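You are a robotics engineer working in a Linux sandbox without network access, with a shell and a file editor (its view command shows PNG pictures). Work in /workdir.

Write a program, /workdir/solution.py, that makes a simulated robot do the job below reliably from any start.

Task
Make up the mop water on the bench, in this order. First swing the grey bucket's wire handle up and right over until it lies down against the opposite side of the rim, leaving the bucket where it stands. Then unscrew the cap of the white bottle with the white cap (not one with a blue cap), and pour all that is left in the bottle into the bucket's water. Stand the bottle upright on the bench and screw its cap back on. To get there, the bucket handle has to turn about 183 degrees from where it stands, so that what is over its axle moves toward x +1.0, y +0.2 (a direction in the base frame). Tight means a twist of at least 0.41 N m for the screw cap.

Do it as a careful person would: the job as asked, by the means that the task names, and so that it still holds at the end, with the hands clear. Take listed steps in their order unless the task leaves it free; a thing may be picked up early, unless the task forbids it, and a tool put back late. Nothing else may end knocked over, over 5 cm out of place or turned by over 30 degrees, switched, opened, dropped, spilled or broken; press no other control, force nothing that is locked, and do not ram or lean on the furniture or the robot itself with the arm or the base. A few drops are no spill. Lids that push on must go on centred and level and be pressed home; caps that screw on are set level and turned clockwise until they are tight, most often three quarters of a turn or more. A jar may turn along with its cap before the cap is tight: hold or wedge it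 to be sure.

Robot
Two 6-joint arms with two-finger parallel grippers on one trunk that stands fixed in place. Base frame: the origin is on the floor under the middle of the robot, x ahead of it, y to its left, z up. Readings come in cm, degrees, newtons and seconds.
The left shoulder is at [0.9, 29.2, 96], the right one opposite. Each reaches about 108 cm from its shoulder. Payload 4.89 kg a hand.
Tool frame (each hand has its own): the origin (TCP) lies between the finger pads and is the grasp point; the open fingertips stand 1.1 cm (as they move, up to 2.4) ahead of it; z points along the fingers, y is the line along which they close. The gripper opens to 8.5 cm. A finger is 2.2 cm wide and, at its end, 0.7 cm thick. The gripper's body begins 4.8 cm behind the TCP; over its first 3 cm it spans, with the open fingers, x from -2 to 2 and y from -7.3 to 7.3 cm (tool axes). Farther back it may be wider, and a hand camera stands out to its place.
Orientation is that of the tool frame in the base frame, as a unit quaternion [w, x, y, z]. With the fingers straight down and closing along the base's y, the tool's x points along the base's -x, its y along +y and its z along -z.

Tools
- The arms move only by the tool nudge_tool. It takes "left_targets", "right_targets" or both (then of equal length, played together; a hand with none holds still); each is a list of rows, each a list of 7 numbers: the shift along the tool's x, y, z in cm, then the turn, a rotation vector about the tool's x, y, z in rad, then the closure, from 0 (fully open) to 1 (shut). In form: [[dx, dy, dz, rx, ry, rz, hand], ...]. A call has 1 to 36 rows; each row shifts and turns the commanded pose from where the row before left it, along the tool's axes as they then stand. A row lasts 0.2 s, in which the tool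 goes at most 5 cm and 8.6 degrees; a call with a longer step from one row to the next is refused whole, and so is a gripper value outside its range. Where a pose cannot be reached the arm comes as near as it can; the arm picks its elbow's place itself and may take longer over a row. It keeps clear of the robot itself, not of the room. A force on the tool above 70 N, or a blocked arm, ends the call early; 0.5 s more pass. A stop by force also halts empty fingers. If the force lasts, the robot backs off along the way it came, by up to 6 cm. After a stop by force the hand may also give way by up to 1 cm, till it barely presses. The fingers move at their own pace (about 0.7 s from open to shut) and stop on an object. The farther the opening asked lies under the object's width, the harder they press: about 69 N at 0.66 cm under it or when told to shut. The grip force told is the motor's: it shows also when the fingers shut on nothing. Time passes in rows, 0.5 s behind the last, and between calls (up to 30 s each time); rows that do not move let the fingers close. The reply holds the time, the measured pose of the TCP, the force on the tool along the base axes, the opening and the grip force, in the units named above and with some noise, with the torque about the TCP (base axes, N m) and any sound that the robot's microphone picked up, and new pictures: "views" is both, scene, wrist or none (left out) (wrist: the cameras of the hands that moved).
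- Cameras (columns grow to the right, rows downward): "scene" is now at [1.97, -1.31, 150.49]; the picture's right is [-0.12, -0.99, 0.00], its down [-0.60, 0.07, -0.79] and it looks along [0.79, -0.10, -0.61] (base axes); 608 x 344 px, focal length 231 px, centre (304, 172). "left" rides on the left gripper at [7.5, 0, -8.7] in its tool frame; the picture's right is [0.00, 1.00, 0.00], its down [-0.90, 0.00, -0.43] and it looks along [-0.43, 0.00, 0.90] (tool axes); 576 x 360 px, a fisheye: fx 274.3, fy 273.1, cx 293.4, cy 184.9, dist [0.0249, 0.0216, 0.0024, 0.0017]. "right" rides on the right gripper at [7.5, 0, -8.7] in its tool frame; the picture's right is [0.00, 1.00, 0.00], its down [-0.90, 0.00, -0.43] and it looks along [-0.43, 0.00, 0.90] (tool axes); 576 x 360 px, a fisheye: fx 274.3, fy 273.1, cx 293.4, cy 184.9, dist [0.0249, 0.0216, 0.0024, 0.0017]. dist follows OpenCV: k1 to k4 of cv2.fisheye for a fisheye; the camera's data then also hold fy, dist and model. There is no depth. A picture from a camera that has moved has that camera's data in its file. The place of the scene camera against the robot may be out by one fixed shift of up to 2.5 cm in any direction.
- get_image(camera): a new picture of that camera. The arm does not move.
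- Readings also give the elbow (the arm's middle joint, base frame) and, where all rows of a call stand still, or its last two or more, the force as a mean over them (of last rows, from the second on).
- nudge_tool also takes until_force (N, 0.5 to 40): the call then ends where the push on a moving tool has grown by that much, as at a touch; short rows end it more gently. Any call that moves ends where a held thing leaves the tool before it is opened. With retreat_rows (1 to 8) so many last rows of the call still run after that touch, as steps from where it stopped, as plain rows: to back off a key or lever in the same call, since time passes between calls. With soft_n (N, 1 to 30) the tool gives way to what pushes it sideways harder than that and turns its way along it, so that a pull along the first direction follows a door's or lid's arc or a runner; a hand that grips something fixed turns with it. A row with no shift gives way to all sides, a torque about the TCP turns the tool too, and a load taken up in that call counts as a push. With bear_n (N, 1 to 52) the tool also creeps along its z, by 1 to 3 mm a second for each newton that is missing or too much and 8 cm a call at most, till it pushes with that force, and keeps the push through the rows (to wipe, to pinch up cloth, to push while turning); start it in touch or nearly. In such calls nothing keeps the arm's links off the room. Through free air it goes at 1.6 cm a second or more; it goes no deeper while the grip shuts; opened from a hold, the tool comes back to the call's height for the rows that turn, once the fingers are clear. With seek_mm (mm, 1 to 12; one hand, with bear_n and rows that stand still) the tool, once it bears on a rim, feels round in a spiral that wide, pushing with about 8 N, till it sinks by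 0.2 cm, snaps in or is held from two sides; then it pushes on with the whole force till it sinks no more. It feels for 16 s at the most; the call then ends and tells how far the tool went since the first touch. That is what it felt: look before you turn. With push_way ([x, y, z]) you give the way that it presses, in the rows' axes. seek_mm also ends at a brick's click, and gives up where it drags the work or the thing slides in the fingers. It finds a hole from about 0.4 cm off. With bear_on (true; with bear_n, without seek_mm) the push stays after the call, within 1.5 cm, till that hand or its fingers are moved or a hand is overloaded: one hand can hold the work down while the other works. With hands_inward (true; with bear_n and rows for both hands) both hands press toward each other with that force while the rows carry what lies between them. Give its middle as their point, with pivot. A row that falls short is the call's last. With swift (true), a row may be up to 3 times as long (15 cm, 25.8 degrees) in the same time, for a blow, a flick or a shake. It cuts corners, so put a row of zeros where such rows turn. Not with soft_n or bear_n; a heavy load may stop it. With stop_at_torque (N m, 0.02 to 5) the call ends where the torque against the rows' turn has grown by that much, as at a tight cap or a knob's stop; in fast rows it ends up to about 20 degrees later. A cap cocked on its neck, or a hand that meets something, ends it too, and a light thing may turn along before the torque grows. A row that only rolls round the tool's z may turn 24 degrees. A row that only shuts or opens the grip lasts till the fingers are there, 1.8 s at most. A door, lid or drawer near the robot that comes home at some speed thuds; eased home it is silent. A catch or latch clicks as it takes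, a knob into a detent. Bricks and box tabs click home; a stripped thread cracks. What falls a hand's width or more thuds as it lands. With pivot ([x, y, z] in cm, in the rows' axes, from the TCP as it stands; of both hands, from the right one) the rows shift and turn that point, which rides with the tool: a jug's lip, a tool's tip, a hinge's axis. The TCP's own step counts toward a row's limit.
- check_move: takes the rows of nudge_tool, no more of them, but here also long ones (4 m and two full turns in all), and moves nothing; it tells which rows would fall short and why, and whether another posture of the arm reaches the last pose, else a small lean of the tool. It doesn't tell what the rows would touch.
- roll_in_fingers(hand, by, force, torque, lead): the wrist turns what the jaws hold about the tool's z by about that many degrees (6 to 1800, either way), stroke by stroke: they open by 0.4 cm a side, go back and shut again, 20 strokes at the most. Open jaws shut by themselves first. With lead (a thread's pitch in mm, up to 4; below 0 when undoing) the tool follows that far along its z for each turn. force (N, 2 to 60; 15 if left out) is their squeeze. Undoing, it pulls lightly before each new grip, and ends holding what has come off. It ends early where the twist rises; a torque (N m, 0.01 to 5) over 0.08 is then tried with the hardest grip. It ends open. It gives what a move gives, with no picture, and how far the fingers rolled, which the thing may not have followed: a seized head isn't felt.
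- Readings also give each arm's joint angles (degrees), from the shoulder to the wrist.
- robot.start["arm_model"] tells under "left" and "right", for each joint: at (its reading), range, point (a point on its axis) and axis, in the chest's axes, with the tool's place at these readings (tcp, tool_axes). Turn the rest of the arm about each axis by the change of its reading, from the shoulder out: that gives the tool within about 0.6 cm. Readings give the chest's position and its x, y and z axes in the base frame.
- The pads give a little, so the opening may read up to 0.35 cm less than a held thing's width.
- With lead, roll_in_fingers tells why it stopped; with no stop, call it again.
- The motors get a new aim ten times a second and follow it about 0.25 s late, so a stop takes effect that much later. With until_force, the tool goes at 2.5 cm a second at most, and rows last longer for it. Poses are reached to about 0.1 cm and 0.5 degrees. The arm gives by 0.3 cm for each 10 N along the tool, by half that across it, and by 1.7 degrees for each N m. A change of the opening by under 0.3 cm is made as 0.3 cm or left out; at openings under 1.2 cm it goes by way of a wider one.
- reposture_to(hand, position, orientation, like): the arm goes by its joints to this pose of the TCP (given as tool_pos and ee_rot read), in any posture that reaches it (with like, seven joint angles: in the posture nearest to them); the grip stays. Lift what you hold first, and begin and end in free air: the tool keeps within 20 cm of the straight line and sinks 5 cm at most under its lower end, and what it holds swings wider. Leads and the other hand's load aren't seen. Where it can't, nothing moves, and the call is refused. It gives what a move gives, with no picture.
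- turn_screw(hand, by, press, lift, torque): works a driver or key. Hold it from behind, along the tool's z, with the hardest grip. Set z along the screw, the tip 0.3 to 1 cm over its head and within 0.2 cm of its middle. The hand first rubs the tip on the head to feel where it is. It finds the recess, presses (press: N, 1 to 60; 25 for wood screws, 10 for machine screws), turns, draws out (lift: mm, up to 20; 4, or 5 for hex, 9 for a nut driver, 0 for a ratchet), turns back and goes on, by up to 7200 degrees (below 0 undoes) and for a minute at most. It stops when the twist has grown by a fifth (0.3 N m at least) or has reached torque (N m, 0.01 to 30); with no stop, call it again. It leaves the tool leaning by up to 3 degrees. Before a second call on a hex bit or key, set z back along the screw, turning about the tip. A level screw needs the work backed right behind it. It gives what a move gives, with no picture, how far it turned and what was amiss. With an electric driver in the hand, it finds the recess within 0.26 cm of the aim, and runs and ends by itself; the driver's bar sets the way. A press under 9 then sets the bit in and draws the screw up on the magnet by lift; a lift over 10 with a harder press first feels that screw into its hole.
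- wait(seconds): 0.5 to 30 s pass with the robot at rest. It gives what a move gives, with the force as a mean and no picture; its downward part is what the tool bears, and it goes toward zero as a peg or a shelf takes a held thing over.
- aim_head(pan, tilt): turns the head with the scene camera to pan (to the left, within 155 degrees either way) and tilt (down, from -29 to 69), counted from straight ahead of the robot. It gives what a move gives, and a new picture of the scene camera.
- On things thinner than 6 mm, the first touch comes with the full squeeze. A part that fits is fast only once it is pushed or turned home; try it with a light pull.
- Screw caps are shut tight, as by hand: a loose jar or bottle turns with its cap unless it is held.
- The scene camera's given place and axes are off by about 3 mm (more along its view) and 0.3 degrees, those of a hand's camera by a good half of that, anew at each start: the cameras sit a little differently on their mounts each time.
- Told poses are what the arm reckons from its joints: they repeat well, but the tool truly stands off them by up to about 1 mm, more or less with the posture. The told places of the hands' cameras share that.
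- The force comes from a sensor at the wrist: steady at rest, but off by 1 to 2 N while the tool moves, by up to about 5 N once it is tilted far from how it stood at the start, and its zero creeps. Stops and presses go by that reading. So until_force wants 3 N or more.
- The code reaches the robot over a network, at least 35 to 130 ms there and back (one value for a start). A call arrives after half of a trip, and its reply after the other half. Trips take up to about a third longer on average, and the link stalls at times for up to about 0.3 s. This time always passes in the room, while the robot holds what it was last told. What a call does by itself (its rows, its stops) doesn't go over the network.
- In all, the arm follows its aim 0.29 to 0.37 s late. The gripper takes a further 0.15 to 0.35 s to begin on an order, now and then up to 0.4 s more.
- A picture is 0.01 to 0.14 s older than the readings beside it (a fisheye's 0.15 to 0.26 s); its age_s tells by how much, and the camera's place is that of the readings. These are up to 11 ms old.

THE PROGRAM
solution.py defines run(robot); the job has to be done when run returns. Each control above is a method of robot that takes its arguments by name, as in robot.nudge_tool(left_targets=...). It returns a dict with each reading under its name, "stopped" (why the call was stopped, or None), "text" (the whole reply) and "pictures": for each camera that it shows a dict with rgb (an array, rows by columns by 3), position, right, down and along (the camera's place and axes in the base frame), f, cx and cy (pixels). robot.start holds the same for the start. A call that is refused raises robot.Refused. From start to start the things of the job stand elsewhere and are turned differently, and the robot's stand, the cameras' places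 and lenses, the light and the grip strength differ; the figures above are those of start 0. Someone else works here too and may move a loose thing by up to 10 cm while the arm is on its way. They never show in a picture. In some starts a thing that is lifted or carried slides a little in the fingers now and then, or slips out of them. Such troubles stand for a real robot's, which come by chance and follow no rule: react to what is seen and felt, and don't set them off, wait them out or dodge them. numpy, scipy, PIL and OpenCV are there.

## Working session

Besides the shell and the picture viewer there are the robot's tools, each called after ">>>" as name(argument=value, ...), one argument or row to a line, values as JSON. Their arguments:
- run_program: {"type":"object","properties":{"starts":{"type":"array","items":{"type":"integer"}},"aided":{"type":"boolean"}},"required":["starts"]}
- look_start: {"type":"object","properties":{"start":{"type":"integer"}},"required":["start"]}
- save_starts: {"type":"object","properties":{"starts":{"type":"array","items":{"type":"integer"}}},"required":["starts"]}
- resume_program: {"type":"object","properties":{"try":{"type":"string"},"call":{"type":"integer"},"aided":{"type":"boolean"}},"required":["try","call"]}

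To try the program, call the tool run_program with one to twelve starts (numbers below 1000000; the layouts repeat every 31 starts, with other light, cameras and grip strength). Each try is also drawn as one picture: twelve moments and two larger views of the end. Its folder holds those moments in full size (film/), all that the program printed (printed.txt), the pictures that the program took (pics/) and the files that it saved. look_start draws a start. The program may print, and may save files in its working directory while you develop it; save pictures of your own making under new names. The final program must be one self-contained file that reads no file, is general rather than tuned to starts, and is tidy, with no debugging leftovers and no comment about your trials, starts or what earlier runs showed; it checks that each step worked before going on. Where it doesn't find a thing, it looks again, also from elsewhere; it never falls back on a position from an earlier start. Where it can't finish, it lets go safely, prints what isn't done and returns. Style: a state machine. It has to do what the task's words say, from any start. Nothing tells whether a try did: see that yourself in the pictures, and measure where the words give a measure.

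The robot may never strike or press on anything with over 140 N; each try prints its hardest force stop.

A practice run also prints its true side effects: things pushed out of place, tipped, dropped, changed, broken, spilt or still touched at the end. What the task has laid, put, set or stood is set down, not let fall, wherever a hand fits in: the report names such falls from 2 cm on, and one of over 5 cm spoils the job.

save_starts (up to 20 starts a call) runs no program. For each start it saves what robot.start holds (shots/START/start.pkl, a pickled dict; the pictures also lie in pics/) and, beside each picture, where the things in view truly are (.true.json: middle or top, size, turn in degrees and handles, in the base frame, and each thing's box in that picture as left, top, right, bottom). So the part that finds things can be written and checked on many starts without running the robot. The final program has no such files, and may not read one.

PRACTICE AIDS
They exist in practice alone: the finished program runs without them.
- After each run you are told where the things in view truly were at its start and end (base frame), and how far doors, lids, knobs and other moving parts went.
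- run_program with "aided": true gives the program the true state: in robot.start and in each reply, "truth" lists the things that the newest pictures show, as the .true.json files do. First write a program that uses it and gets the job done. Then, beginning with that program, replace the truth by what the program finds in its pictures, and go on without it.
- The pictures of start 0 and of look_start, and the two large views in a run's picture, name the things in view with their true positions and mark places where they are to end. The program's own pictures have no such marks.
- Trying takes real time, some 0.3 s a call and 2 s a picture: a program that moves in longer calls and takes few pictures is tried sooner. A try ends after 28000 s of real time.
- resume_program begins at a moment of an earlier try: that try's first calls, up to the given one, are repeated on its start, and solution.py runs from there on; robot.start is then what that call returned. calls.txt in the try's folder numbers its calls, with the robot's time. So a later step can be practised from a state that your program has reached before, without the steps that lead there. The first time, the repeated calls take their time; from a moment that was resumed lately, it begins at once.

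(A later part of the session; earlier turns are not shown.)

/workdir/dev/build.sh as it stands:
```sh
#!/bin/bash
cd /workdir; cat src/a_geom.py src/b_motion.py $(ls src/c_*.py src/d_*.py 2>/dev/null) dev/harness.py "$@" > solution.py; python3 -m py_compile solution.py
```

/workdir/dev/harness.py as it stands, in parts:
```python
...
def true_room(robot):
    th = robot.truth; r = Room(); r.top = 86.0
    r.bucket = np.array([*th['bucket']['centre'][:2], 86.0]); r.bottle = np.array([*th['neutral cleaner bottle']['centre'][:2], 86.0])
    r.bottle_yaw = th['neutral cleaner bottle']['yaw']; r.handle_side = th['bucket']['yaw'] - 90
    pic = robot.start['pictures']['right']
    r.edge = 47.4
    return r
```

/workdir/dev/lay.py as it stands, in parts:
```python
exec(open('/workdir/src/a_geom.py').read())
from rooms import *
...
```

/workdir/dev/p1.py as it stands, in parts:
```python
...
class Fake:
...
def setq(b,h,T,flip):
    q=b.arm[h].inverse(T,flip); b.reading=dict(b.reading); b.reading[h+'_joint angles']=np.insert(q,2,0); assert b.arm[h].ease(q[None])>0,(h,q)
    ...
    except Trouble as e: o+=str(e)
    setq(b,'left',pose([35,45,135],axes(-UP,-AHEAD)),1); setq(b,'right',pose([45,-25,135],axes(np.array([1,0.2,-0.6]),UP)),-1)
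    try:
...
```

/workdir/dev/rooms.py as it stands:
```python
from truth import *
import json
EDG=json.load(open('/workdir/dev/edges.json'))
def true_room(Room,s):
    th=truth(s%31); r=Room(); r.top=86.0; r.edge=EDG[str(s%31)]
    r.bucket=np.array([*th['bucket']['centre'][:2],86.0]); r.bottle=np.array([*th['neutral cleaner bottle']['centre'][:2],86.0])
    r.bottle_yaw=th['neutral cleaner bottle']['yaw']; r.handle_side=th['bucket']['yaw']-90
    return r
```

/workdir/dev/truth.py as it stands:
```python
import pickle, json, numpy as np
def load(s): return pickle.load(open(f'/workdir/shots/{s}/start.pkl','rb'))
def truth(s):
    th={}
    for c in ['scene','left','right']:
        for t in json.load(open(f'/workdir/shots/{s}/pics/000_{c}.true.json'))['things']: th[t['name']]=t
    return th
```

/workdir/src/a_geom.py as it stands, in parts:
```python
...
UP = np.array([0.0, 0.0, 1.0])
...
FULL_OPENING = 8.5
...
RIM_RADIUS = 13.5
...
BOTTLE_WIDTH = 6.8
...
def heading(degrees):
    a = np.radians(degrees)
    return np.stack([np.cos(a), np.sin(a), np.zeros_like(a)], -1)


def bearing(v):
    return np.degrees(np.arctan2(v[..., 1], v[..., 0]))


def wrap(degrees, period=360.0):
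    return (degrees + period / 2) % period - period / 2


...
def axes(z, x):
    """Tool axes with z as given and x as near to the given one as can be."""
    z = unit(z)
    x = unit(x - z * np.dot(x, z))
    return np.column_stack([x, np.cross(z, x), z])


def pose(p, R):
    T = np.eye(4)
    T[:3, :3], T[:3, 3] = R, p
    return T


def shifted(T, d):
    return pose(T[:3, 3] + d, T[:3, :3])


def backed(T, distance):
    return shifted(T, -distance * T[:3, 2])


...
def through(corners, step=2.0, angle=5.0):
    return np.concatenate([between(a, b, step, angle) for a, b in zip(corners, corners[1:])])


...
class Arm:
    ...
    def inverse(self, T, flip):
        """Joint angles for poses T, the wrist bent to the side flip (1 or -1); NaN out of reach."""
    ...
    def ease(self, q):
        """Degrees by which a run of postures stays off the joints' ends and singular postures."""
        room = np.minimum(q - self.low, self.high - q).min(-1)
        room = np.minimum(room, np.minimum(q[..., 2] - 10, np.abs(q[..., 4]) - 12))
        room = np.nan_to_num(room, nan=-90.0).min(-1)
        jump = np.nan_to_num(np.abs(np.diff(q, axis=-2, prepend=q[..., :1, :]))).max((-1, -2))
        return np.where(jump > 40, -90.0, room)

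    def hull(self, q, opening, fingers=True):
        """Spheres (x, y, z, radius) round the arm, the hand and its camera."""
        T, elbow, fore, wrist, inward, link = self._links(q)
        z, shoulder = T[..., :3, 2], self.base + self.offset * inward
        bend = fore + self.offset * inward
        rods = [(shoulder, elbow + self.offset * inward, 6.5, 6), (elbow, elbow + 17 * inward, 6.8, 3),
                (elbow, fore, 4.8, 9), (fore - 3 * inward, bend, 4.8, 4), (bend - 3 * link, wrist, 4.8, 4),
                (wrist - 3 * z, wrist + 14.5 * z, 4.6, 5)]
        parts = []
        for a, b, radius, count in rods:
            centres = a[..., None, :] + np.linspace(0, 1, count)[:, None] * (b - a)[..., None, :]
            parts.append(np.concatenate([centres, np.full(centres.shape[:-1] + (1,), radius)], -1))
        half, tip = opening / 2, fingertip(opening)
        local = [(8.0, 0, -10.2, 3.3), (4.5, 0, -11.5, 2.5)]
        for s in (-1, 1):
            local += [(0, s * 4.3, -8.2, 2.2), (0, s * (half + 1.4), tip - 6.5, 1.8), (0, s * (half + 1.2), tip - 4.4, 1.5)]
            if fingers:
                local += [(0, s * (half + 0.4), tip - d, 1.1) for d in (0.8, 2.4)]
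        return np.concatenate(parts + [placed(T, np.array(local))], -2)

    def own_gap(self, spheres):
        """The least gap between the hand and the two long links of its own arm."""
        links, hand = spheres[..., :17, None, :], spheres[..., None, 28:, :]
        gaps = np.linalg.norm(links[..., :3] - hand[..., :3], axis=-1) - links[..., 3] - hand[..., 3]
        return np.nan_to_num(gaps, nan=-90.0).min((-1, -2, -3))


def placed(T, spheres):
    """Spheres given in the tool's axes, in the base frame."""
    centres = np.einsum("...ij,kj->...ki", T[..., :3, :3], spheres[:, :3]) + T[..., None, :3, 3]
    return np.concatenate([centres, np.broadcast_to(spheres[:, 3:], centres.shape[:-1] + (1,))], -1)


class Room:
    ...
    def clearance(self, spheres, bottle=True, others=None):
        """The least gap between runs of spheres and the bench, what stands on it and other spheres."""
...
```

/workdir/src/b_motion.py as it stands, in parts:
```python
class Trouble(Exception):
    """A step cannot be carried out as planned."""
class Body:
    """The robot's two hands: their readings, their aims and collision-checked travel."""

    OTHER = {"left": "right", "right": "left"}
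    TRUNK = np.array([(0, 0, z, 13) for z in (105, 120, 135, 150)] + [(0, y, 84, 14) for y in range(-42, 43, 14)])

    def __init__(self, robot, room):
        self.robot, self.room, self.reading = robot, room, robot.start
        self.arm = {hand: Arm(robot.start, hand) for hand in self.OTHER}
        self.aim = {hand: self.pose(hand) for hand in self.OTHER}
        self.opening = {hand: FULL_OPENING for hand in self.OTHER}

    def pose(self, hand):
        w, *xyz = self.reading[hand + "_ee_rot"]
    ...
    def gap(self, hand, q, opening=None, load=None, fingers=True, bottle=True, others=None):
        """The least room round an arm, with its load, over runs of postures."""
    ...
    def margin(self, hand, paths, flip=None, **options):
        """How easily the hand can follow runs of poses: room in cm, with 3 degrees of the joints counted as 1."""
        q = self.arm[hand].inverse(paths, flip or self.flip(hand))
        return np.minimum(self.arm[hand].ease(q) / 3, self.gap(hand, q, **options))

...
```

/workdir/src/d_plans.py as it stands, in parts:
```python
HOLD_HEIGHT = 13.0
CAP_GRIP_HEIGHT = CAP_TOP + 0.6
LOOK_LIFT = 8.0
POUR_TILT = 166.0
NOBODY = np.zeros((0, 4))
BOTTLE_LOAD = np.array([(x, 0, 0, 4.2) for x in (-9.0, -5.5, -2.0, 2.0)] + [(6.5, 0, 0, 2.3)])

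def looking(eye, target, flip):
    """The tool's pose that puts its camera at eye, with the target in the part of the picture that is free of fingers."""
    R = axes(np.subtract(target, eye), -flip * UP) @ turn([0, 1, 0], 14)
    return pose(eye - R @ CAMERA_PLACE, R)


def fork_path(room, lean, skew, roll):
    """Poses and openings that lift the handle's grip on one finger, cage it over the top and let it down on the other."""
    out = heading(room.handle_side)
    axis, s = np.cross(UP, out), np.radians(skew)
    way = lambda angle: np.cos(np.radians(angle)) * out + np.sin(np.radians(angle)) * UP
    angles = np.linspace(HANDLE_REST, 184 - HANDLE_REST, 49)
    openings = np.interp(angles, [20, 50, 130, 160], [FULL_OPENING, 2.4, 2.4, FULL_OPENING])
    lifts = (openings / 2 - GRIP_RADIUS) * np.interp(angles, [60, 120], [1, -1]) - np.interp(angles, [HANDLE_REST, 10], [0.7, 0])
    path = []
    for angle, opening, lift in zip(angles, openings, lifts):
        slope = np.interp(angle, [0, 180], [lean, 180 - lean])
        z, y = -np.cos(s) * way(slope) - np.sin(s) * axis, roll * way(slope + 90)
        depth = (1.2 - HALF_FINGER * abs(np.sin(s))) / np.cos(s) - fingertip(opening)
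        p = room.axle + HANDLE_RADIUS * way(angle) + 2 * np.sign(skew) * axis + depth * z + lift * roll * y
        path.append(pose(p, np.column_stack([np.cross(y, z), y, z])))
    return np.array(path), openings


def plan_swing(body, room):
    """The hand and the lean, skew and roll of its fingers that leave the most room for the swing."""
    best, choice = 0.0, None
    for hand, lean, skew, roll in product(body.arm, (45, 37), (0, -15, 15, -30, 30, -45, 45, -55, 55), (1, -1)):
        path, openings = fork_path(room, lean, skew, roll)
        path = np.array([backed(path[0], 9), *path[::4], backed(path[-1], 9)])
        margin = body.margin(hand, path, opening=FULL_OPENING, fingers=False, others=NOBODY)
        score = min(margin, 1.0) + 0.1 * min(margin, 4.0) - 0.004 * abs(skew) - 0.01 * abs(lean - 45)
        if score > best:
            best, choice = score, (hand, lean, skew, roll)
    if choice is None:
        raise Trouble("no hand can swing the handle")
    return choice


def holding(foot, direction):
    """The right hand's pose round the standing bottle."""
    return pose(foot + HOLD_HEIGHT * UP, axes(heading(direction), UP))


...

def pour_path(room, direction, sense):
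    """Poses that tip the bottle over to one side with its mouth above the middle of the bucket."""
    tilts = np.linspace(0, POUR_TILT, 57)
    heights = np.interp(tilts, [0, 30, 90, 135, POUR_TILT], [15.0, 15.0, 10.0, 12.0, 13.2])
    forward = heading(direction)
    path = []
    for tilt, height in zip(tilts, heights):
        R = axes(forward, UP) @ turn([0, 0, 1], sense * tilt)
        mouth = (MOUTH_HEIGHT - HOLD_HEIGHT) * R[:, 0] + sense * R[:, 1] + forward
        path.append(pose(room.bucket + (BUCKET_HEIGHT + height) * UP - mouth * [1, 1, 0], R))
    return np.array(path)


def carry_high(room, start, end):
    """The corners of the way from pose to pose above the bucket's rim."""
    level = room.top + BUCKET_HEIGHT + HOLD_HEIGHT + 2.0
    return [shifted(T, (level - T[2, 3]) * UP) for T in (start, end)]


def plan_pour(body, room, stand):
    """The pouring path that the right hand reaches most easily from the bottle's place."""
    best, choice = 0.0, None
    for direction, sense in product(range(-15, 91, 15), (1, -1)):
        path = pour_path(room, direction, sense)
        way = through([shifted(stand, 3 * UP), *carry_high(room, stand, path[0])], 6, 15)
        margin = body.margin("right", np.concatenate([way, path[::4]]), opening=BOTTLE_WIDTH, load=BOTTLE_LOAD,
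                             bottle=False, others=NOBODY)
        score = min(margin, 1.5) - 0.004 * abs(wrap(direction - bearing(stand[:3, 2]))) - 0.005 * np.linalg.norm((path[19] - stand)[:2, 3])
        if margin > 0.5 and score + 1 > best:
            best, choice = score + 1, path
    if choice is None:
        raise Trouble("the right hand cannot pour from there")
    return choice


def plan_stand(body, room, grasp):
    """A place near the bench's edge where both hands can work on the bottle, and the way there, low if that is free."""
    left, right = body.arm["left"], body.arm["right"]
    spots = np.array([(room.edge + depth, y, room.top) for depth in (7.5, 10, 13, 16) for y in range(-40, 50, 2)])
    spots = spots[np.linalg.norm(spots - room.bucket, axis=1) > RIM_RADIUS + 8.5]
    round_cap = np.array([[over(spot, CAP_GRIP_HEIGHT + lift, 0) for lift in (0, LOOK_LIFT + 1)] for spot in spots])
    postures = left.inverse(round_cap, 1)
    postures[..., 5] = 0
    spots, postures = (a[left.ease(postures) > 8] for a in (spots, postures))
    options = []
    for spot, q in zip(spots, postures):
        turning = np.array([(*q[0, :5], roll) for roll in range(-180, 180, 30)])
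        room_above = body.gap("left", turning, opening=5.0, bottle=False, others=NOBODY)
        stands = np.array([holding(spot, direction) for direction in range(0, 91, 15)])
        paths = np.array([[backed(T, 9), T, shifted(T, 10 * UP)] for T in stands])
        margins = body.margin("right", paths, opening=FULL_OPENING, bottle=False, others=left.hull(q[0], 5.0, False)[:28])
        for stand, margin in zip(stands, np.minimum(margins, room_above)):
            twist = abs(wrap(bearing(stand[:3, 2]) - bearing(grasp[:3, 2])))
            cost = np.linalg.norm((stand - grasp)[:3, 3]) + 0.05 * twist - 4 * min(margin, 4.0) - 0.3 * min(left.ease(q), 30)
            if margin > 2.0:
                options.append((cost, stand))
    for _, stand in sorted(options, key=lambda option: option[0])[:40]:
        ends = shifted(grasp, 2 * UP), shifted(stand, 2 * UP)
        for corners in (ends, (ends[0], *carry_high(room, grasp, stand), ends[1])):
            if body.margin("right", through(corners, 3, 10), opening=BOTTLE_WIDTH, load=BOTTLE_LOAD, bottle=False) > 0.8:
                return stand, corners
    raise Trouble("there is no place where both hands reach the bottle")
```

```bash
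cd /workdir; python3 - <<'E'
import re
p='src/b_motion.py'; s=open(p).read()
s=s.replace("""    TRUNK = np.array([(0, 0, z, 13) for z in (105, 120, 135, 150)] + [(0, y, 84, 14) for y in range(-42, 43, 14)])
""","""    TRUNK = np.array([(-8, 0, z, 3.5) for z in range(84, 147, 5)] + [(-2, y, 152, 7) for y in (-5, 0, 5)]
                     + [(3, y, 70, 12) for y in range(-48, 49, 12)])
""")
open(p,'w').write(s)
p='src/a_geom.py'; s=open(p).read()
s=s.replace("local = [(8.0, 0, -10.2, 3.3), (4.5, 0, -11.5, 2.5)]","local = [(8.0, 0, -10.2, 3.3), (4.5, 0, -11.5, 2.5), (-3.5, 0, -10.5, 2.2)]")
open(p,'w').write(s)
p='src/d_plans.py'; s=open(p).read()
s=s.replace('''def fork_path(''','''def watching(hand, flip):
    """Where a hand waits, out of the other's way, with the bench in its camera."""
    side = 1 if hand == "left" else -1
    return looking(np.array([34.0, 54 * side, 142]), [62, 8 * side, 100], flip)


def waiting_hull(body, hand):
    arm, flip = body.arm[hand], body.flip(hand)
    return arm.hull(arm.inverse(watching(hand, flip), flip), FULL_OPENING)


def fork_path(''')
s=s.replace("fingers=False, others=NOBODY)","fingers=False, others=waiting_hull(body, body.OTHER[hand]))")
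open(p,'w').write(s)
E
cd dev; python3 - <<'E'
exec(open('p1.py').read().split('for s in range(31)')[0])
room=true_room(Room,1); b=Body(Fake(load(1)),room)
for h in b.arm:
    for fl in (1,-1):
        T=watching(h,fl); print(h,fl,T[:3,3],b.arm[h].inverse(T,fl),b.margin(h,T[None],fl))
E
sed -i "s/setq(b,'left',pose(\[35,45,135\],axes(-UP,-AHEAD)),1)/setq(b,'left',watching('left',1),1)/" p1.py; python3 p1.py
```

```text
left 1 [ 39.9  44.4 139.8] [ -56.5  -16.9   66.7   31.3   56.1 -120.8] 13.425732725016823
left -1 [ 36.6  49.8 131.6] [ -78.6   -5.   103.   219.1  -51.7 -159.5] 5.1751824947551865
right 1 [ 39.9 -44.4 139.8] [ -56.5  -17.    66.7   31.4   56.1 -120.8] 13.426606755729678
right -1 [ 36.6 -49.8 131.6] [ -78.6   -5.   103.   219.1  -51.7 -159.5] 5.1794743400944485
 0 ('left', 45, -45, 1)     m=1.4 grasp  -11 off   0 stand [ 54.9 -18. ] 0 n=2 dB=26 pour 0 x@90=[0. 1. 0.] m=1.8 0.8s
 1 ('left', 45, -15, 1)     m=1.5 grasp   13 off   0 stand [ 57.4 -10. ] 15 n=2 dB=26 pour 15 x@90=[-0.3  1.   0. ] m=1.8 0.7s
 2 ('left', 45, 0, 1)       m=1.1 grasp   10 off   0 stand [ 57.4 -12. ] 15 n=2 dB=35 pour 15 x@90=[-0.3  1.   0. ] m=1.8 0.7s
 3 ('left', 45, -30, 1)     m=1.5 grasp  -25 off   0 stand [ 54.9 -16. ] 0 n=2 dB=27 pour 0 x@90=[0. 1. 0.] m=1.8 0.7s
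 4 ('left', 45, -15, 1)     m=1.5 grasp  -36 off   0 stand [ 57.4 -10. ] 0 n=2 dB=26 pour 0 x@90=[0. 1. 0.] m=1.8 0.7s
 5 ('left', 45, -15, 1)     m=1.5 grasp   21 off -10 stand [ 54.9 -14. ] 15 n=2 dB=31 pour 15 x@90=[-0.3  1.   0. ] m=1.8 0.7s
 6 ('left', 45, -15, 1)     m=1.5 grasp   25 off   0 stand [62.4 -6. ] 30 n=2 dB=27 pour 30 x@90=[-0.5  0.9  0. ] m=1.8 0.7s
 7 ('left', 45, -15, 1)     m=1.5 grasp  -11 off   0 stand [ 49.9 -18. ] 0 n=2 dB=29 pour 0 x@90=[0. 1. 0.] m=1.8 0.7s
 8 ('right', 45, -45, 1)    m=1.4 grasp  -31 off  10 stand [59.9 22. ] 0 n=4 dB=27 pour 0 x@90=[ 0. -1.  0.] m=1.8 0.8s
 9 ('left', 45, 0, 1)       m=1.1 grasp    8 off   0 stand [59.9 -8. ] 15 n=2 dB=32 pour 15 x@90=[-0.3  1.   0. ] m=1.8 0.6s
10 ('left', 45, -15, 1)     m=1.5 grasp    8 off   0 stand [ 49.9 -18. ] 0 n=2 dB=35 pour 0 x@90=[0. 1. 0.] m=1.8 0.7s
11 ('left', 45, -15, 1)     m=1.5 grasp  -28 off   0 stand [ 57.4 -12. ] 0 n=2 dB=35 pour 15 x@90=[-0.3  1.   0. ] m=1.8 0.7s
12 ('left', 45, 0, 1)       m=1.1 grasp  -24 off  10 stand [ 54.9 -14. ] 0 n=2 dB=28 pour 0 x@90=[0. 1. 0.] m=1.8 0.7s
13 ('left', 45, -30, 1)     m=1.5 grasp  -27 off  10 stand [ 52.4 -16. ] 0 n=2 dB=38 pour 0 x@90=[0. 1. 0.] m=1.8 0.7s
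14 ('left', 45, -15, 1)     m=1.5 grasp  -15 off   0 stand [ 54.9 -14. ] 0 n=2 dB=31 pour 0 x@90=[0. 1. 0.] m=1.8 0.7s
15 ('right', 37, -55, -1)   m=1.2 grasp    0 off -20 stand [ 54.9 -16. ] 0 n=2 dB=35 pour 0 x@90=[0. 1. 0.] m=1.8 0.7s
16 ('left', 45, -45, -1)    m=1.4 grasp  -26 off  10 there is no place where both hands reach the bottle 0.7s
17 ('left', 45, -30, 1)     m=1.5 grasp  -30 off   0 stand [ 59.9 -10. ] 0 n=2 dB=29 pour 0 x@90=[0. 1. 0.] m=1.8 0.7s
18 ('left', 45, -15, 1)     m=1.5 grasp   -9 off   0 stand [ 55.4 -12. ] 0 n=2 dB=32 pour 0 x@90=[0. 1. 0.] m=1.8 0.7s
19 ('left', 45, -15, 1)     m=1.5 grasp   11 off   0 stand [ 57.4 -10. ] 15 n=2 dB=32 pour 15 x@90=[-0.3  1.   0. ] m=1.8 0.7s
20 ('left', 45, -30, 1)     m=1.5 grasp  -46 off  10 stand [ 52.4 -16. ] 0 n=2 dB=27 pour 0 x@90=[0. 1. 0.] m=1.8 0.8s
21 ('left', 45, -15, 1)     m=1.5 grasp  -39 off   0 stand [ 59.9 -10. ] 0 n=2 dB=32 pour 15 x@90=[-0.3  1.   0. ] m=1.8 0.7s
22 ('right', 45, -45, -1)   m=1.4 grasp  -42 off  10 stand [ 54.9 -18. ] 0 n=2 dB=27 pour 0 x@90=[0. 1. 0.] m=1.8 0.7s
23 ('left', 45, -15, 1)     m=1.5 grasp   30 off   0 stand [ 57.4 -10. ] 30 n=2 dB=27 pour 30 x@90=[-0.5  0.9  0. ] m=1.8 0.7s
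24 ('left', 45, 0, 1)       m=1.1 grasp   31 off   0 stand [ 54.9 -14. ] 30 n=2 dB=37 pour 30 x@90=[-0.5  0.9  0. ] m=1.8 0.7s
25 ('left', 37, -55, -1)    m=1.2 grasp  -29 off   0 stand [ 54.9 -18. ] 0 n=2 dB=27 pour 0 x@90=[0. 1. 0.] m=1.8 0.7s
26 ('left', 45, 0, 1)       m=1.1 grasp  -35 off  10 stand [ 52.4 -16. ] 0 n=2 dB=34 pour 0 x@90=[0. 1. 0.] m=1.8 0.7s
27 ('left', 45, -30, 1)     m=1.5 grasp   36 off   0 stand [ 54.9 -18. ] 30 n=2 dB=24 pour 30 x@90=[-0.5  0.9  0. ] m=1.8 0.7s
28 ('left', 45, -15, 1)     m=1.5 grasp  -31 off   0 stand [ 57.4 -12. ] 0 n=2 dB=28 pour 0 x@90=[0. 1. 0.] m=1.8 0.7s
29 ('left', 45, -15, 1)     m=1.5 grasp   43 off   0 stand [62.4 -6. ] 45 n=2 dB=29 pour 45 x@90=[-0.7  0.7  0. ] m=1.8 0.6s
30 ('left', 45, 0, 1)       m=1.1 grasp  -17 off   0 stand [ 54.9 -14. ] 0 n=2 dB=37 pour 0 x@90=[0. 1. 0.] m=1.8 0.7s
```

```bash
cd /workdir/dev; cat > p3.py <<'E'
exec(open('p1.py').read().split('for s in range(31)')[0])
for s in [5,15,8,20]:
    room=true_room(Room,s); b=Body(Fake(load(s)),room); setq(b,'left',watching('left',1),1); a=b.arm['right']
    print(s,room.bottle)
    for d in range(-60,101,15):
        G=holding(room.bottle,d); path=np.array([backed(G,13),backed(G,6),G])
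        o=f'{d:4d} '
        for fl in (-1,1):
          q=a.inverse(path,fl); H=a.hull(q,8.5); o+=f' {q[0]} {q[2]} ease {a.ease(q):.0f} own {a.own_gap(H):.1f} room {room.clearance(H[:,3:],False):.1f} |' if fl<0 else f'ease {a.ease(q):.0f} own {a.own_gap(H):.1f} room {room.clearance(H[:,3:],False):.1f}'
        print(o)
E
python3 p3.py
```

```text
5 [ 64.5 -31.7  86. ]
 -60  [  33.5   53.8   91.2  235.  -176.5 -180. ] [  20.1   32.1   93.8   35.9 -170.1    0. ] ease -90 own -4.2 room -3.3 |ease -90 own -3.1 room -4.8
 -45  [  32.7   24.1  107.    41.1 -167.7    0. ] [  17.9   25.1  105.5   40.6 -152.9    0. ] ease 2 own 0.4 room 7.3 |ease -5 own -2.4 room -4.8
 -30  [  27.7   13.1  123.3   46.4 -147.7    0. ] [  13.    18.5  115.6   44.1 -133.     0. ] ease 22 own 4.2 room 7.3 |ease -5 own -0.5 room -1.8
 -15  [  15.     1.5  137.3   48.8 -120.     0. ] [   5.1   12.9  123.6   46.5 -110.1    0. ] ease 27 own 9.5 room 7.3 |ease -5 own 2.2 room 0.9
   0  [ -8.7  -9.4 147.   47.6 -81.3   0. ] [ -5.2   9.2 128.4  47.6 -84.8   0. ] ease 17 own 12.1 room 7.3 |ease -90 own 5.3 room 2.0
  15  [-34.7 -11.7 148.6  46.9 -40.3   0. ] [-15.7   8.6 129.2  47.8 -59.3   0. ] ease 15 own 11.4 room 7.3 |ease -90 own 3.2 room 1.5
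  30  [-46.6  -2.4 141.1  48.7 -13.4   0. ] [-23.6  11.4 125.6  47.  -36.4   0. ] ease 1 own 14.2 room 7.3 |ease -5 own 7.1 room -0.9
  45  [ -48.3   41.4  130.9  262.3   -3.3 -180. ] [-28.   16.5 118.6  45.1 -17.    0. ] ease -90 own 9.8 room 3.1 |ease -90 own 9.9 room -4.8
  60  [ -45.9   45.3  114.9  250.2  -15.9 -180. ] [-29.3  22.8 109.   41.9  -0.7   0. ] ease -90 own 9.6 room -4.8 |ease -90 own 10.1 room -4.8
  75  [ -41.7   51.4   97.4  238.8  -26.7 -180. ] [ -28.5   50.4   99.9  240.3  -13.5 -180. ] ease -5 own 9.4 room -4.8 |ease 1 own 13.2 room 7.3
  90  [ -36.7   59.    78.4  227.4  -36.7 -180. ] [ -26.2   55.2   87.6  232.8  -26.2 -180. ] ease -5 own 9.1 room -4.8 |ease 14 own 12.4 room 7.3
15 [ 55.  -28.9  86. ]
 -60  [  41.9   51.    98.5  239.5 -168.1 -180. ] [  27.2   25.7  104.5   40.2 -177.2    0. ] ease -90 own -6.8 room -1.8 |ease -90 own -4.3 room -1.8
 -45  [  42.9   20.5  112.7   43.2 -177.9    0. ] [  25.7   18.7  115.3   44.  -160.7    0. ] ease -8 own -1.3 room 7.3 |ease -8 own -5.3 room -1.0
 -30  [  40.2    9.3  128.3   47.6 -160.2    0. ] [  21.1   11.5  125.4   46.9 -141.1    0. ] ease 10 own 1.7 room 7.4 |ease -5 own -3.3 room 3.2
 -15  [  29.4   -4.7  143.2   48.5 -134.4    0. ] [  12.4    4.3  134.2   48.5 -117.4    0. ] ease 21 own 6.8 room 7.6 |ease -5 own -0.8 room 7.4
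   0  [ -1.5 -25.9 156.   40.1 -88.5   0. ] [ -0.7  -1.6 140.4  48.8 -89.3   0. ] ease 8 own 6.4 room 7.7 |ease -90 own -3.8 room 7.7
  15  [-67.7 -59.  162.1  13.1  -7.3   0. ] [-15.4  -4.1 142.7  48.6 -59.6   0. ] ease -90 own -4.2 room 7.6 |ease -90 own -4.2 room 0.3
  30  [ -67.5   54.5  161.6  -53.9   -7.5 -180. ] [-26.5  -1.6 140.4  48.8 -33.5   0. ] ease -90 own -4.0 room 7.4 |ease -90 own 1.4 room 6.3
  45  [ -60.9   41.6  146.7  278.2  -15.9 -180. ] [-31.8   4.4 134.2  48.5 -13.2   0. ] ease -90 own 3.7 room 7.3 |ease -90 own 7.3 room 3.3
  60  [ -54.1   41.5  130.9  262.4  -24.1 -180. ] [ -32.8   42.   128.   260.    -2.8 -180. ] ease -9 own 8.8 room -0.3 |ease -9 own 13.7 room 7.3
  75  [ -47.2   45.3  114.9  250.2  -32.2 -180. ] [ -31.3   44.5  117.6  252.1  -16.3 -180. ] ease -5 own 8.9 room -4.8 |ease 4 own 13.2 room 7.3
  90  [ -40.4   51.    98.5  239.5  -40.4 -180. ] [ -28.2   48.1  106.5  244.6  -28.2 -180. ] ease -5 own 8.5 room -4.8 |ease 16 own 12.6 room 7.3
8 [ 73.3 -37.4  86. ]
 -60  [  24.4   38.    83.6   31.6 -174.4    0. ] [  12.1   37.7   84.1   31.8 -162.1    0. ] ease -4 own -0.9 room -5.0 |ease -5 own -2.0 room -4.8
 -45  [  21.9   27.   102.5   39.4 -156.9    0. ] [   9.2   30.7   96.3   37.  -144.2    0. ] ease 13 own 2.5 room 1.3 |ease -5 own -0.1 room -4.8
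 -30  [  14.9   16.6  118.4   45.  -134.9    0. ] [   4.    24.7  106.2   40.8 -124.     0. ] ease 35 own 6.8 room 7.3 |ease -5 own 2.1 room -4.7
 -15  [   1.5    7.4  130.6   48.  -106.5    0. ] [  -3.3   20.2  113.1   43.3 -101.7    0. ] ease 33 own 10.6 room 7.3 |ease -5 own 4.0 room -2.3
   0  [-17.4   2.  136.8  48.8 -72.6   0. ] [-11.9  18.1 116.3  44.4 -78.1   0. ] ease 27 own 12.4 room 7.3 |ease -5 own 6.7 room -1.5
  15  [-34.1   3.9 134.7  48.6 -40.9   0. ] [-19.9  18.8 115.3  44.  -55.1   0. ] ease 29 own 13.5 room 7.3 |ease -5 own 8.8 room -2.3
  30  [-42.6  11.6 125.3  46.9 -17.4   0. ] [-25.8  22.1 110.2  42.3 -34.2   0. ] ease 5 own 14.1 room 7.3 |ease -5 own 9.8 room -4.7
  45  [-44.7  21.5 111.2  42.6  -0.3   0. ] [-29.   27.4 101.8  39.1 -16.    0. ] ease -12 own 14.2 room 7.3 |ease -12 own 10.1 room -4.8
  60  [ -43.4   52.    95.8  237.8  -13.4 -180. ] [-30.   33.9  90.7  34.6  -0.    0. ] ease -90 own 10.1 room -4.8 |ease -90 own 10.6 room -4.8
  75  [ -40.3   60.3   75.5  225.8  -25.3 -180. ] [ -29.2   58.5   79.6  228.1  -14.2 -180. ] ease -5 own 9.9 room -4.8 |ease 2 own 12.9 room 7.3
  90  [ -36.2   71.3   50.5  211.8  -36.2 -180. ] [ -27.3   65.1   64.4  219.5  -27.3 -180. ] ease -5 own 9.9 room -4.8 |ease 15 own 11.9 room 7.3
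20 [ 68.6 -39.2  86. ]
 -60  [  24.7   32.4   93.3   35.7 -174.7    0. ] [  11.3   31.9   94.1   36.  -161.3    0. ] ease -5 own -0.9 room 0.0 |ease -5 own -2.8 room -4.8
 -45  [  22.    21.6  110.9   42.5 -157.     0. ] [   8.    25.1  105.5   40.6 -143.     0. ] ease 13 own 2.4 room 7.3 |ease -5 own -0.8 room -4.8
 -30  [  14.    10.8  126.3   47.1 -134.     0. ] [   2.    19.1  114.8   43.9 -122.     0. ] ease 36 own 6.9 room 7.3 |ease -5 own 1.5 room -4.8
 -15  [  -2.1    0.5  138.3   48.8 -102.9    0. ] [ -6.4  14.5 121.3  45.9 -98.6   0. ] ease 26 own 10.9 room 7.3 |ease -5 own 3.8 room -4.8
   0  [-25.4  -5.8 144.1  48.3 -64.6   0. ] [-16.2  12.5 124.2  46.6 -73.8   0. ] ease 20 own 12.7 room 7.3 |ease -7 own 6.9 room -4.8
  15  [-43.5  -2.5 141.2  48.7 -31.5   0. ] [-25.   13.5 122.8  46.3 -50.    0. ] ease 19 own 13.8 room 7.3 |ease -5 own 8.2 room -4.8
  30  [-50.5   7.2 130.9  48.1  -9.5   0. ] [-30.9  17.3 117.4  44.7 -29.1   0. ] ease -3 own 14.3 room 7.3 |ease -5 own 9.8 room -4.8
  45  [ -51.    44.2  118.8  252.9   -6.  -180. ] [-33.8  22.9 108.9  41.8 -11.2   0. ] ease -90 own 9.9 room -4.7 |ease -90 own 10.1 room -4.8
  60  [ -48.4   49.8  101.6  241.4  -18.4 -180. ] [ -34.2   50.3  100.3  240.6   -4.2 -180. ] ease -8 own 9.7 room -4.8 |ease -8 own 13.6 room 7.3
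  75  [ -44.4   57.3   82.6  229.8  -29.4 -180. ] [ -33.    55.1   87.9  233.   -18.  -180. ] ease -5 own 9.5 room -4.8 |ease 6 own 12.9 room 7.3
  90  [ -39.6   66.7   60.7  217.4  -39.6 -180. ] [ -30.6   60.8   74.3  225.   -30.6 -180. ] ease -5 own 9.3 room -4.8 |ease 19 own 11.9 room 7.3
```

```bash
cd /workdir; python3 - <<'E'
p='src/d_plans.py'; s=open(p).read()
a=s.index('def holding('); b=s.index('def pour_path(')
s=s[:a]+'''def holding(foot, direction, pitch=0.0):
    """The right hand's pose round the standing bottle; pitched down, it stays back so that its palm is clear."""
    forward = heading(direction)
    return pose(foot + HOLD_HEIGHT * UP - 0.04 * pitch * forward, axes(forward - np.tan(np.radians(pitch)) * UP, UP))


def bottle_load(T, foot):
    """Spheres round the bottle that stands at foot, in the axes of a tool at T."""
    spheres = np.array([(*(foot + height * UP), radius) for height, radius in BOTTLE_SPHERES])
    return placed(np.linalg.inv(T), spheres)


def over(foot, height, direction):
    """The left hand's pose, fingers down, over the standing bottle."""
    return pose(foot + height * UP, axes(-UP, heading(direction)))


def plan_grasp(body, room):
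    """The direction, square to two of the bottle's faces if that can be, from which the right hand takes it."""
    best, choice = 0.0, None
    for quarter, off in product(range(4), (0, -8, 8, -16, 16)):
        direction = room.bottle_yaw + 90 * quarter + off
        grasp = holding(room.bottle, direction, TAKE_PITCH)
        path = np.array([backed(grasp, 13), backed(grasp, 6), grasp, shifted(grasp, 3 * UP)])
        margin = body.margin("right", path, opening=FULL_OPENING, bottle=False)
        score = min(margin, 1.5) + 0.1 * min(margin, 8.0) - 0.05 * abs(off)
        if score > best:
            best, choice = score, direction
    if choice is None:
        raise Trouble("the right hand cannot get at the bottle")
    return choice


'''+s[b:]
s=s.replace("BOTTLE_LOAD = np.array([(x, 0, 0, 4.2) for x in (-9.0, -5.5, -2.0, 2.0)] + [(6.5, 0, 0, 2.3)])","BOTTLE_SPHERES = [(4.2, 4.2), (7.5, 4.2), (11.0, 4.2), (15.0, 4.2), (19.5, 2.3)]")
s=s.replace("POUR_TILT = 166.0","POUR_TILT = 166.0\nTAKE_PITCH = 25.0")
s=s.replace('''    best, choice = 0.0, None
    for direction, sense in''','''    best, choice, load = 0.0, None, bottle_load(stand, room.bottle)
    for direction, sense in''').replace("load=BOTTLE_LOAD,\n","load=load,\n")
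a=s.index('def plan_stand(')
s=s[:a]+'''def plan_stand(body, room, grasp):
    """A place near the bench's edge and a direction of the right hand at which both hands can work on the bottle,
    and the way there: just above the bench if that is free, else over the bucket."""
    left, load = body.arm["left"], bottle_load(grasp, room.bottle)
    spots = np.array([(room.edge + depth, y, room.top) for depth in (7.5, 10, 13, 16) for y in range(-40, 50, 2)])
    spots = spots[np.linalg.norm(spots - room.bucket, axis=1) > RIM_RADIUS + 8.5]
    round_cap = np.array([[over(spot, CAP_GRIP_HEIGHT + lift, 0) for lift in (0, LOOK_LIFT + 1)] for spot in spots])
    postures = left.inverse(round_cap, 1)
    postures[..., 5] = 0
    directions, options = range(-30, 91, 15), []
    for spot, q in zip(spots, postures):
        if left.ease(q) < 8:
            continue
        turning = np.array([(*q[0, :5], roll) for roll in range(-180, 180, 30)])
        room_above = body.gap("left", turning, opening=5.0, bottle=False, others=NOBODY)
        stands = [holding(spot, direction) for direction in directions]
        paths = np.array([[backed(T, 7), T, shifted(T, 10 * UP)] for T in stands])
        margins = body.margin("right", paths, opening=FULL_OPENING, bottle=False, others=left.hull(q[0], 5.0)[:28])
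        for direction, margin in zip(directions, np.minimum(margins, room_above)):
            effort = np.linalg.norm(spot - room.bottle) + 0.05 * abs(wrap(direction - bearing(grasp[:3, 2])))
            if margin > 2.0:
                options.append((effort - 4 * min(margin, 4.0) - 0.3 * min(left.ease(q), 30), spot, direction))
    for _, spot, direction in sorted(options, key=lambda option: option[0]):
        stand = holding(spot, direction, TAKE_PITCH)
        ends = shifted(grasp, 1.5 * UP), shifted(stand, 1.5 * UP)
        for corners in (ends, (ends[0], *carry_high(room, grasp, stand), ends[1])):
            if body.margin("right", through(corners, 3, 6), opening=BOTTLE_WIDTH, load=load, bottle=False) > 0.8:
                return spot, direction, corners
    raise Trouble("there is no place where both hands reach the bottle")
'''
open(p,'w').write(s)
E
cd dev; cat > p1.py <<'E'
import time,sys
for f in ('a_geom','b_motion','d_plans'): exec(open(f'/workdir/src/{f}.py').read())
from rooms import *
np.set_printoptions(precision=1,suppress=True,linewidth=200)
class Fake:
    def __init__(s,d): s.start=d
def setq(b,h,T,flip):
    q=b.arm[h].inverse(T,flip); b.reading=dict(b.reading); b.reading[h+'_joint angles']=np.insert(q,2,0); assert b.arm[h].ease(q[None])>0,(h,q)
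def test(s,room,swing=True):
    b=Body(Fake(load(s)),room); t=time.time(); o=f'{s:2d} '; ok=True
    if swing:
      try:
        c=plan_swing(b,room); path,_=fork_path(room,*c[1:]); o+=f"{str(c):24s} m={b.margin(c[0],path,opening=8.5,fingers=False,others=NOBODY):.1f} "
      except Trouble as e: o+=str(e); ok=False
    setq(b,'left',watching('left',1),1); setq(b,'right',watching('right',-1),-1)
    try:
        d=plan_grasp(b,room); G=holding(room.bottle,d,TAKE_PITCH); o+=f'grasp {wrap(d):4.0f} off {wrap(d-room.bottle_yaw,90):3.0f} '
        spot,d2,cs=plan_stand(b,room,G); o+=f'stand {spot[:2]} {d2} n={len(cs)} dB={np.linalg.norm((spot-room.bucket)[:2]):.0f} '
        room.bottle=spot; S=holding(spot,d2)
        P=plan_pour(b,room,S); o+=f'pour {bearing(P[0][:3,2]):.0f} x@90={P[30][:3,0]}'
    except Trouble as e: o+=str(e); ok=False
    return ok,o+f' {time.time()-t:.1f}s'
for s in range(31):
    print(test(s,true_room(Room,s))[1])
E
python3 p1.py
```

```text
 0 ('left', 45, -45, 1)     m=1.4 grasp  -11 off   0 stand [ 54.9 -18. ] -15 n=2 dB=26 pour -15 x@90=[0.3 1.  0. ] 0.8s
 1 ('left', 45, -15, 1)     m=1.5 grasp   13 off   0 stand [ 57.4 -10. ] 15 n=2 dB=26 pour 15 x@90=[-0.3  1.   0. ] 0.8s
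 2 ('left', 45, 0, 1)       m=1.1 grasp   10 off   0 stand [ 57.4 -12. ] 15 n=2 dB=35 pour 15 x@90=[-0.3  1.   0. ] 0.8s
 3 ('left', 45, -30, 1)     m=1.5 grasp  -25 off   0 stand [ 54.9 -16. ] -15 n=2 dB=27 pour -15 x@90=[0.3 1.  0. ] 0.8s
 4 ('left', 45, -15, 1)     m=1.5 grasp   54 off   0 stand [ 57.4 -10. ] 45 n=2 dB=26 pour 45 x@90=[-0.7  0.7  0. ] 0.8s
 5 ('left', 45, -15, 1)     m=1.5 grasp   31 off   0 stand [ 54.9 -14. ] 30 n=2 dB=31 pour 30 x@90=[-0.5  0.9  0. ] 0.8s
 6 ('left', 45, -15, 1)     m=1.5 grasp   25 off   0 stand [62.4 -6. ] 30 n=2 dB=27 pour 30 x@90=[-0.5  0.9  0. ] 0.7s
 7 ('left', 45, -15, 1)     m=1.5 grasp  -11 off   0 stand [ 49.9 -18. ] -15 n=2 dB=29 pour -15 x@90=[0.3 1.  0. ] 0.8s
 8 ('right', 45, -45, 1)    m=1.4 grasp  -41 off   0 there is no place where both hands reach the bottle 1.3s
 9 ('left', 45, 0, 1)       m=1.1 grasp    8 off   0 stand [59.9 -8. ] 15 n=2 dB=32 pour 15 x@90=[-0.3  1.   0. ] 0.7s
10 ('left', 45, -15, 1)     m=1.5 grasp    8 off   0 stand [ 49.9 -18. ] 15 n=2 dB=35 pour 15 x@90=[-0.3  1.   0. ] 0.8s
11 ('left', 45, -15, 1)     m=1.5 grasp  -28 off   0 stand [ 57.4 -12. ] -15 n=2 dB=35 pour 15 x@90=[-0.3  1.   0. ] 0.7s
12 ('left', 45, 0, 1)       m=1.1 grasp   56 off   0 stand [ 54.9 -14. ] 45 n=2 dB=28 pour 45 x@90=[-0.7  0.7  0. ] 0.7s
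13 ('left', 45, -30, 1)     m=1.5 grasp   45 off  -8 stand [ 52.4 -14. ] 45 n=2 dB=37 pour 45 x@90=[-0.7  0.7  0. ] 0.8s
14 ('left', 45, -15, 1)     m=1.5 grasp  -15 off   0 stand [ 54.9 -14. ] -15 n=2 dB=31 pour 0 x@90=[0. 1. 0.] 0.7s
15 ('right', 37, -55, -1)   m=1.2 grasp   20 off   0 stand [ 54.9 -16. ] 15 n=2 dB=35 pour 15 x@90=[-0.3  1.   0. ] 0.8s
16 ('left', 45, -45, -1)    m=1.4 grasp   54 off   0 there is no place where both hands reach the bottle 0.7s
17 ('left', 45, -30, 1)     m=1.5 grasp  -30 off   0 stand [ 59.9 -10. ] -15 n=2 dB=29 pour 0 x@90=[0. 1. 0.] 0.7s
18 ('left', 45, -15, 1)     m=1.5 grasp   -9 off   0 stand [ 55.4 -12. ] -15 n=2 dB=32 pour 0 x@90=[0. 1. 0.] 0.8s
19 ('left', 45, -15, 1)     m=1.5 grasp   11 off   0 stand [ 57.4 -10. ] 15 n=2 dB=32 pour 15 x@90=[-0.3  1.   0. ] 0.8s
20 ('left', 45, -30, 1)     m=1.5 grasp   34 off   0 stand [ 52.4 -16. ] 30 n=2 dB=27 pour 30 x@90=[-0.5  0.9  0. ] 0.8s
21 ('left', 45, -15, 1)     m=1.5 grasp   51 off   0 stand [ 59.9 -10. ] 45 n=2 dB=32 pour 45 x@90=[-0.7  0.7  0. ] 0.8s
22 ('right', 45, -45, -1)   m=1.4 grasp   38 off   0 stand [ 54.9 -18. ] 30 n=2 dB=27 pour 30 x@90=[-0.5  0.9  0. ] 0.8s
23 ('left', 45, -15, 1)     m=1.5 grasp   30 off   0 stand [ 57.4 -10. ] 30 n=2 dB=27 pour 30 x@90=[-0.5  0.9  0. ] 0.8s
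24 ('left', 45, 0, 1)       m=1.1 grasp   31 off   0 stand [ 54.9 -14. ] 30 n=2 dB=37 pour 30 x@90=[-0.5  0.9  0. ] 0.7s
25 ('left', 37, -55, -1)    m=1.2 grasp  -29 off   0 stand [ 54.9 -18. ] -15 n=2 dB=27 pour -15 x@90=[0.3 1.  0. ] 0.8s
26 ('left', 45, 0, 1)       m=1.1 grasp   45 off   0 stand [ 55.4 -14. ] 45 n=2 dB=32 pour 45 x@90=[-0.7  0.7  0. ] 0.8s
27 ('left', 45, -30, 1)     m=1.5 grasp   36 off   0 stand [ 54.9 -18. ] 30 n=2 dB=24 pour 30 x@90=[-0.5  0.9  0. ] 0.8s
28 ('left', 45, -15, 1)     m=1.5 grasp  -31 off   0 stand [ 57.4 -12. ] -15 n=2 dB=28 pour 0 x@90=[0. 1. 0.] 0.8s
29 ('left', 45, -15, 1)     m=1.5 grasp   43 off   0 stand [62.4 -6. ] 45 n=2 dB=29 pour 45 x@90=[-0.7  0.7  0. ] 0.7s
30 ('left', 45, 0, 1)       m=1.1 grasp  -17 off   0 stand [ 54.9 -14. ] -15 n=2 dB=37 pour 0 x@90=[0. 1. 0.] 0.7s
```

```bash
cd /workdir; sed -i 's/np.array(\[34.0, 54 \* side, 142\])/np.array([32.0, 64 * side, 140])/' src/d_plans.py; cd dev; python3 p1.py | grep -E "^( 8|15|16|22| 3|27)"; python3 - <<'E'
exec(open('p1.py').read().split('for s in range(31)')[0])
room=true_room(Room,1); b=Body(Fake(load(1)),room)
for h in b.arm:
    for fl in (1,-1):
        T=watching(h,fl); print(h,fl,T[:3,3],b.arm[h].inverse(T,fl),b.margin(h,T[None],fl))
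rng=np.random.default_rng(0); bad=0;n=0
for s in range(31):
  for k in range(4):
    room=true_room(Room,s); d=heading(rng.uniform(0,360))*rng.uniform(4,10)
    room.bottle=room.bottle+d; room.bottle_yaw+=rng.uniform(-30,30)
    if room.bottle[0]<room.edge+5 or np.linalg.norm(room.bottle-room.bucket)<20: continue
    ok,o=test(s,room,False); n+=1
    if not ok or 'off   0' not in o: print(room.bottle,room.bucket,round(wrap(room.bottle_yaw,90)),o); bad+=not ok
print(bad,n)
E
```

```text
 3 ('left', 45, -30, 1)     m=1.5 grasp  -25 off   0 stand [ 54.9 -16. ] -15 n=2 dB=27 pour -15 x@90=[0.3 1.  0. ] 0.8s
 8 ('right', 45, -45, 1)    m=1.4 grasp  -41 off   0 there is no place where both hands reach the bottle 1.3s
15 ('right', 37, -55, -1)   m=1.2 grasp   20 off   0 stand [ 54.9 -16. ] 15 n=2 dB=35 pour 15 x@90=[-0.3  1.   0. ] 0.7s
16 ('left', 45, -45, -1)    m=1.4 grasp   54 off   0 there is no place where both hands reach the bottle 0.7s
22 ('right', 45, -45, -1)   m=1.4 grasp   38 off   0 stand [ 54.9 -18. ] 30 n=2 dB=27 pour 30 x@90=[-0.5  0.9  0. ] 0.7s
27 ('left', 45, -30, 1)     m=1.5 grasp   36 off   0 stand [ 54.9 -18. ] 30 n=2 dB=24 pour 30 x@90=[-0.5  0.9  0. ] 0.7s
left 1 [ 37.4  53.9 138.9] [ -70.8   -8.9   61.4   19.5   59.4 -141.9] 11.026748592701617
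left -1 [ 34.8  58.8 130.2] [ -83.2    6.3   98.1  216.3  -57.  -167.7] 2.4430357712456234
right 1 [ 37.4 -53.9 138.9] [ -70.8   -8.9   61.5   19.5   59.4 -141.9] 11.033296833768949
right -1 [ 34.8 -58.8 130.2] [ -83.2    6.3   98.2  216.3  -57.  -167.7] 2.4447337694212385
[ 54.9 -18.   86. ] [62.3  6.6 86. ] 14  0 grasp   14 off  -0 stand [ 54.9 -18. ] 15 n=2 dB=26 pour 15 x@90=[-0.3  1.   0. ] 0.4s
[ 54.9 -16.   86. ] [66. 15. 86.] 41  5 grasp   33 off  -8 stand [ 54.9 -16. ] 30 n=2 dB=33 pour 30 x@90=[-0.5  0.9  0. ] 0.4s
[ 79.1 -29.5  86. ] [69.8 -3.6 86. ] -18  8 grasp   80 off   8 there is no place where both hands reach the bottle 0.9s
[ 76.3 -43.6  86. ] [69.8 -3.6 86. ] 33  8 grasp   33 off   0 there is no place where both hands reach the bottle 0.9s
[ 76.4 -46.4  86. ] [69.8 -3.6 86. ] 35  8 grasp   35 off   0 there is no place where both hands reach the bottle 0.9s
[ 66.8 -39.   86. ] [69.8 -3.6 86. ] -15  8 grasp  -15 off   0 there is no place where both hands reach the bottle 0.9s
[ 57.4 -10.   86. ] [66. 15. 86.] 0 14 grasp   -0 off  -0 stand [ 57.4 -10. ] 0 n=2 dB=26 pour 0 x@90=[0. 1. 0.] 0.3s
[ 60.8 -24.3  86. ] [67.6  3.9 86. ] -7 16 grasp   -7 off   0 there is no place where both hands reach the bottle 0.3s
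[ 61.7 -25.4  86. ] [67.6  3.9 86. ] -20 16 grasp  -20 off   0 there is no place where both hands reach the bottle 0.3s
[ 72.8 -24.6  86. ] [67.6  3.9 86. ] 43 16 grasp   43 off   0 there is no place where both hands reach the bottle 0.3s
[ 68.4 -16.2  86. ] [67.6  3.9 86. ] 36 16 grasp   36 off   0 there is no place where both hands reach the bottle 0.3s
[ 52.4 -16.   86. ] [61. 20. 86.] -31 18 grasp  -23 off   8 stand [ 52.4 -16. ] -15 n=2 dB=37 pour 0 x@90=[0. 1. 0.] 0.4s
[ 49.9 -18.   86. ] [61. 20. 86.] -29 18 grasp  -21 off   8 stand [ 49.9 -18. ] -15 n=2 dB=40 pour 0 x@90=[0. 1. 0.] 0.4s
[ 49.9 -18.   86. ] [61. 10. 86.] 40 20 grasp   32 off  -8 stand [ 49.9 -18. ] 15 n=2 dB=30 pour 15 x@90=[-0.3  1.   0. ] 0.4s
[ 57.4 -10.   86. ] [66. 15. 86.] -27 28 grasp  -27 off  -0 stand [ 57.4 -10. ] -15 n=2 dB=26 pour 0 x@90=[0. 1. 0.] 0.4s
8 121
```

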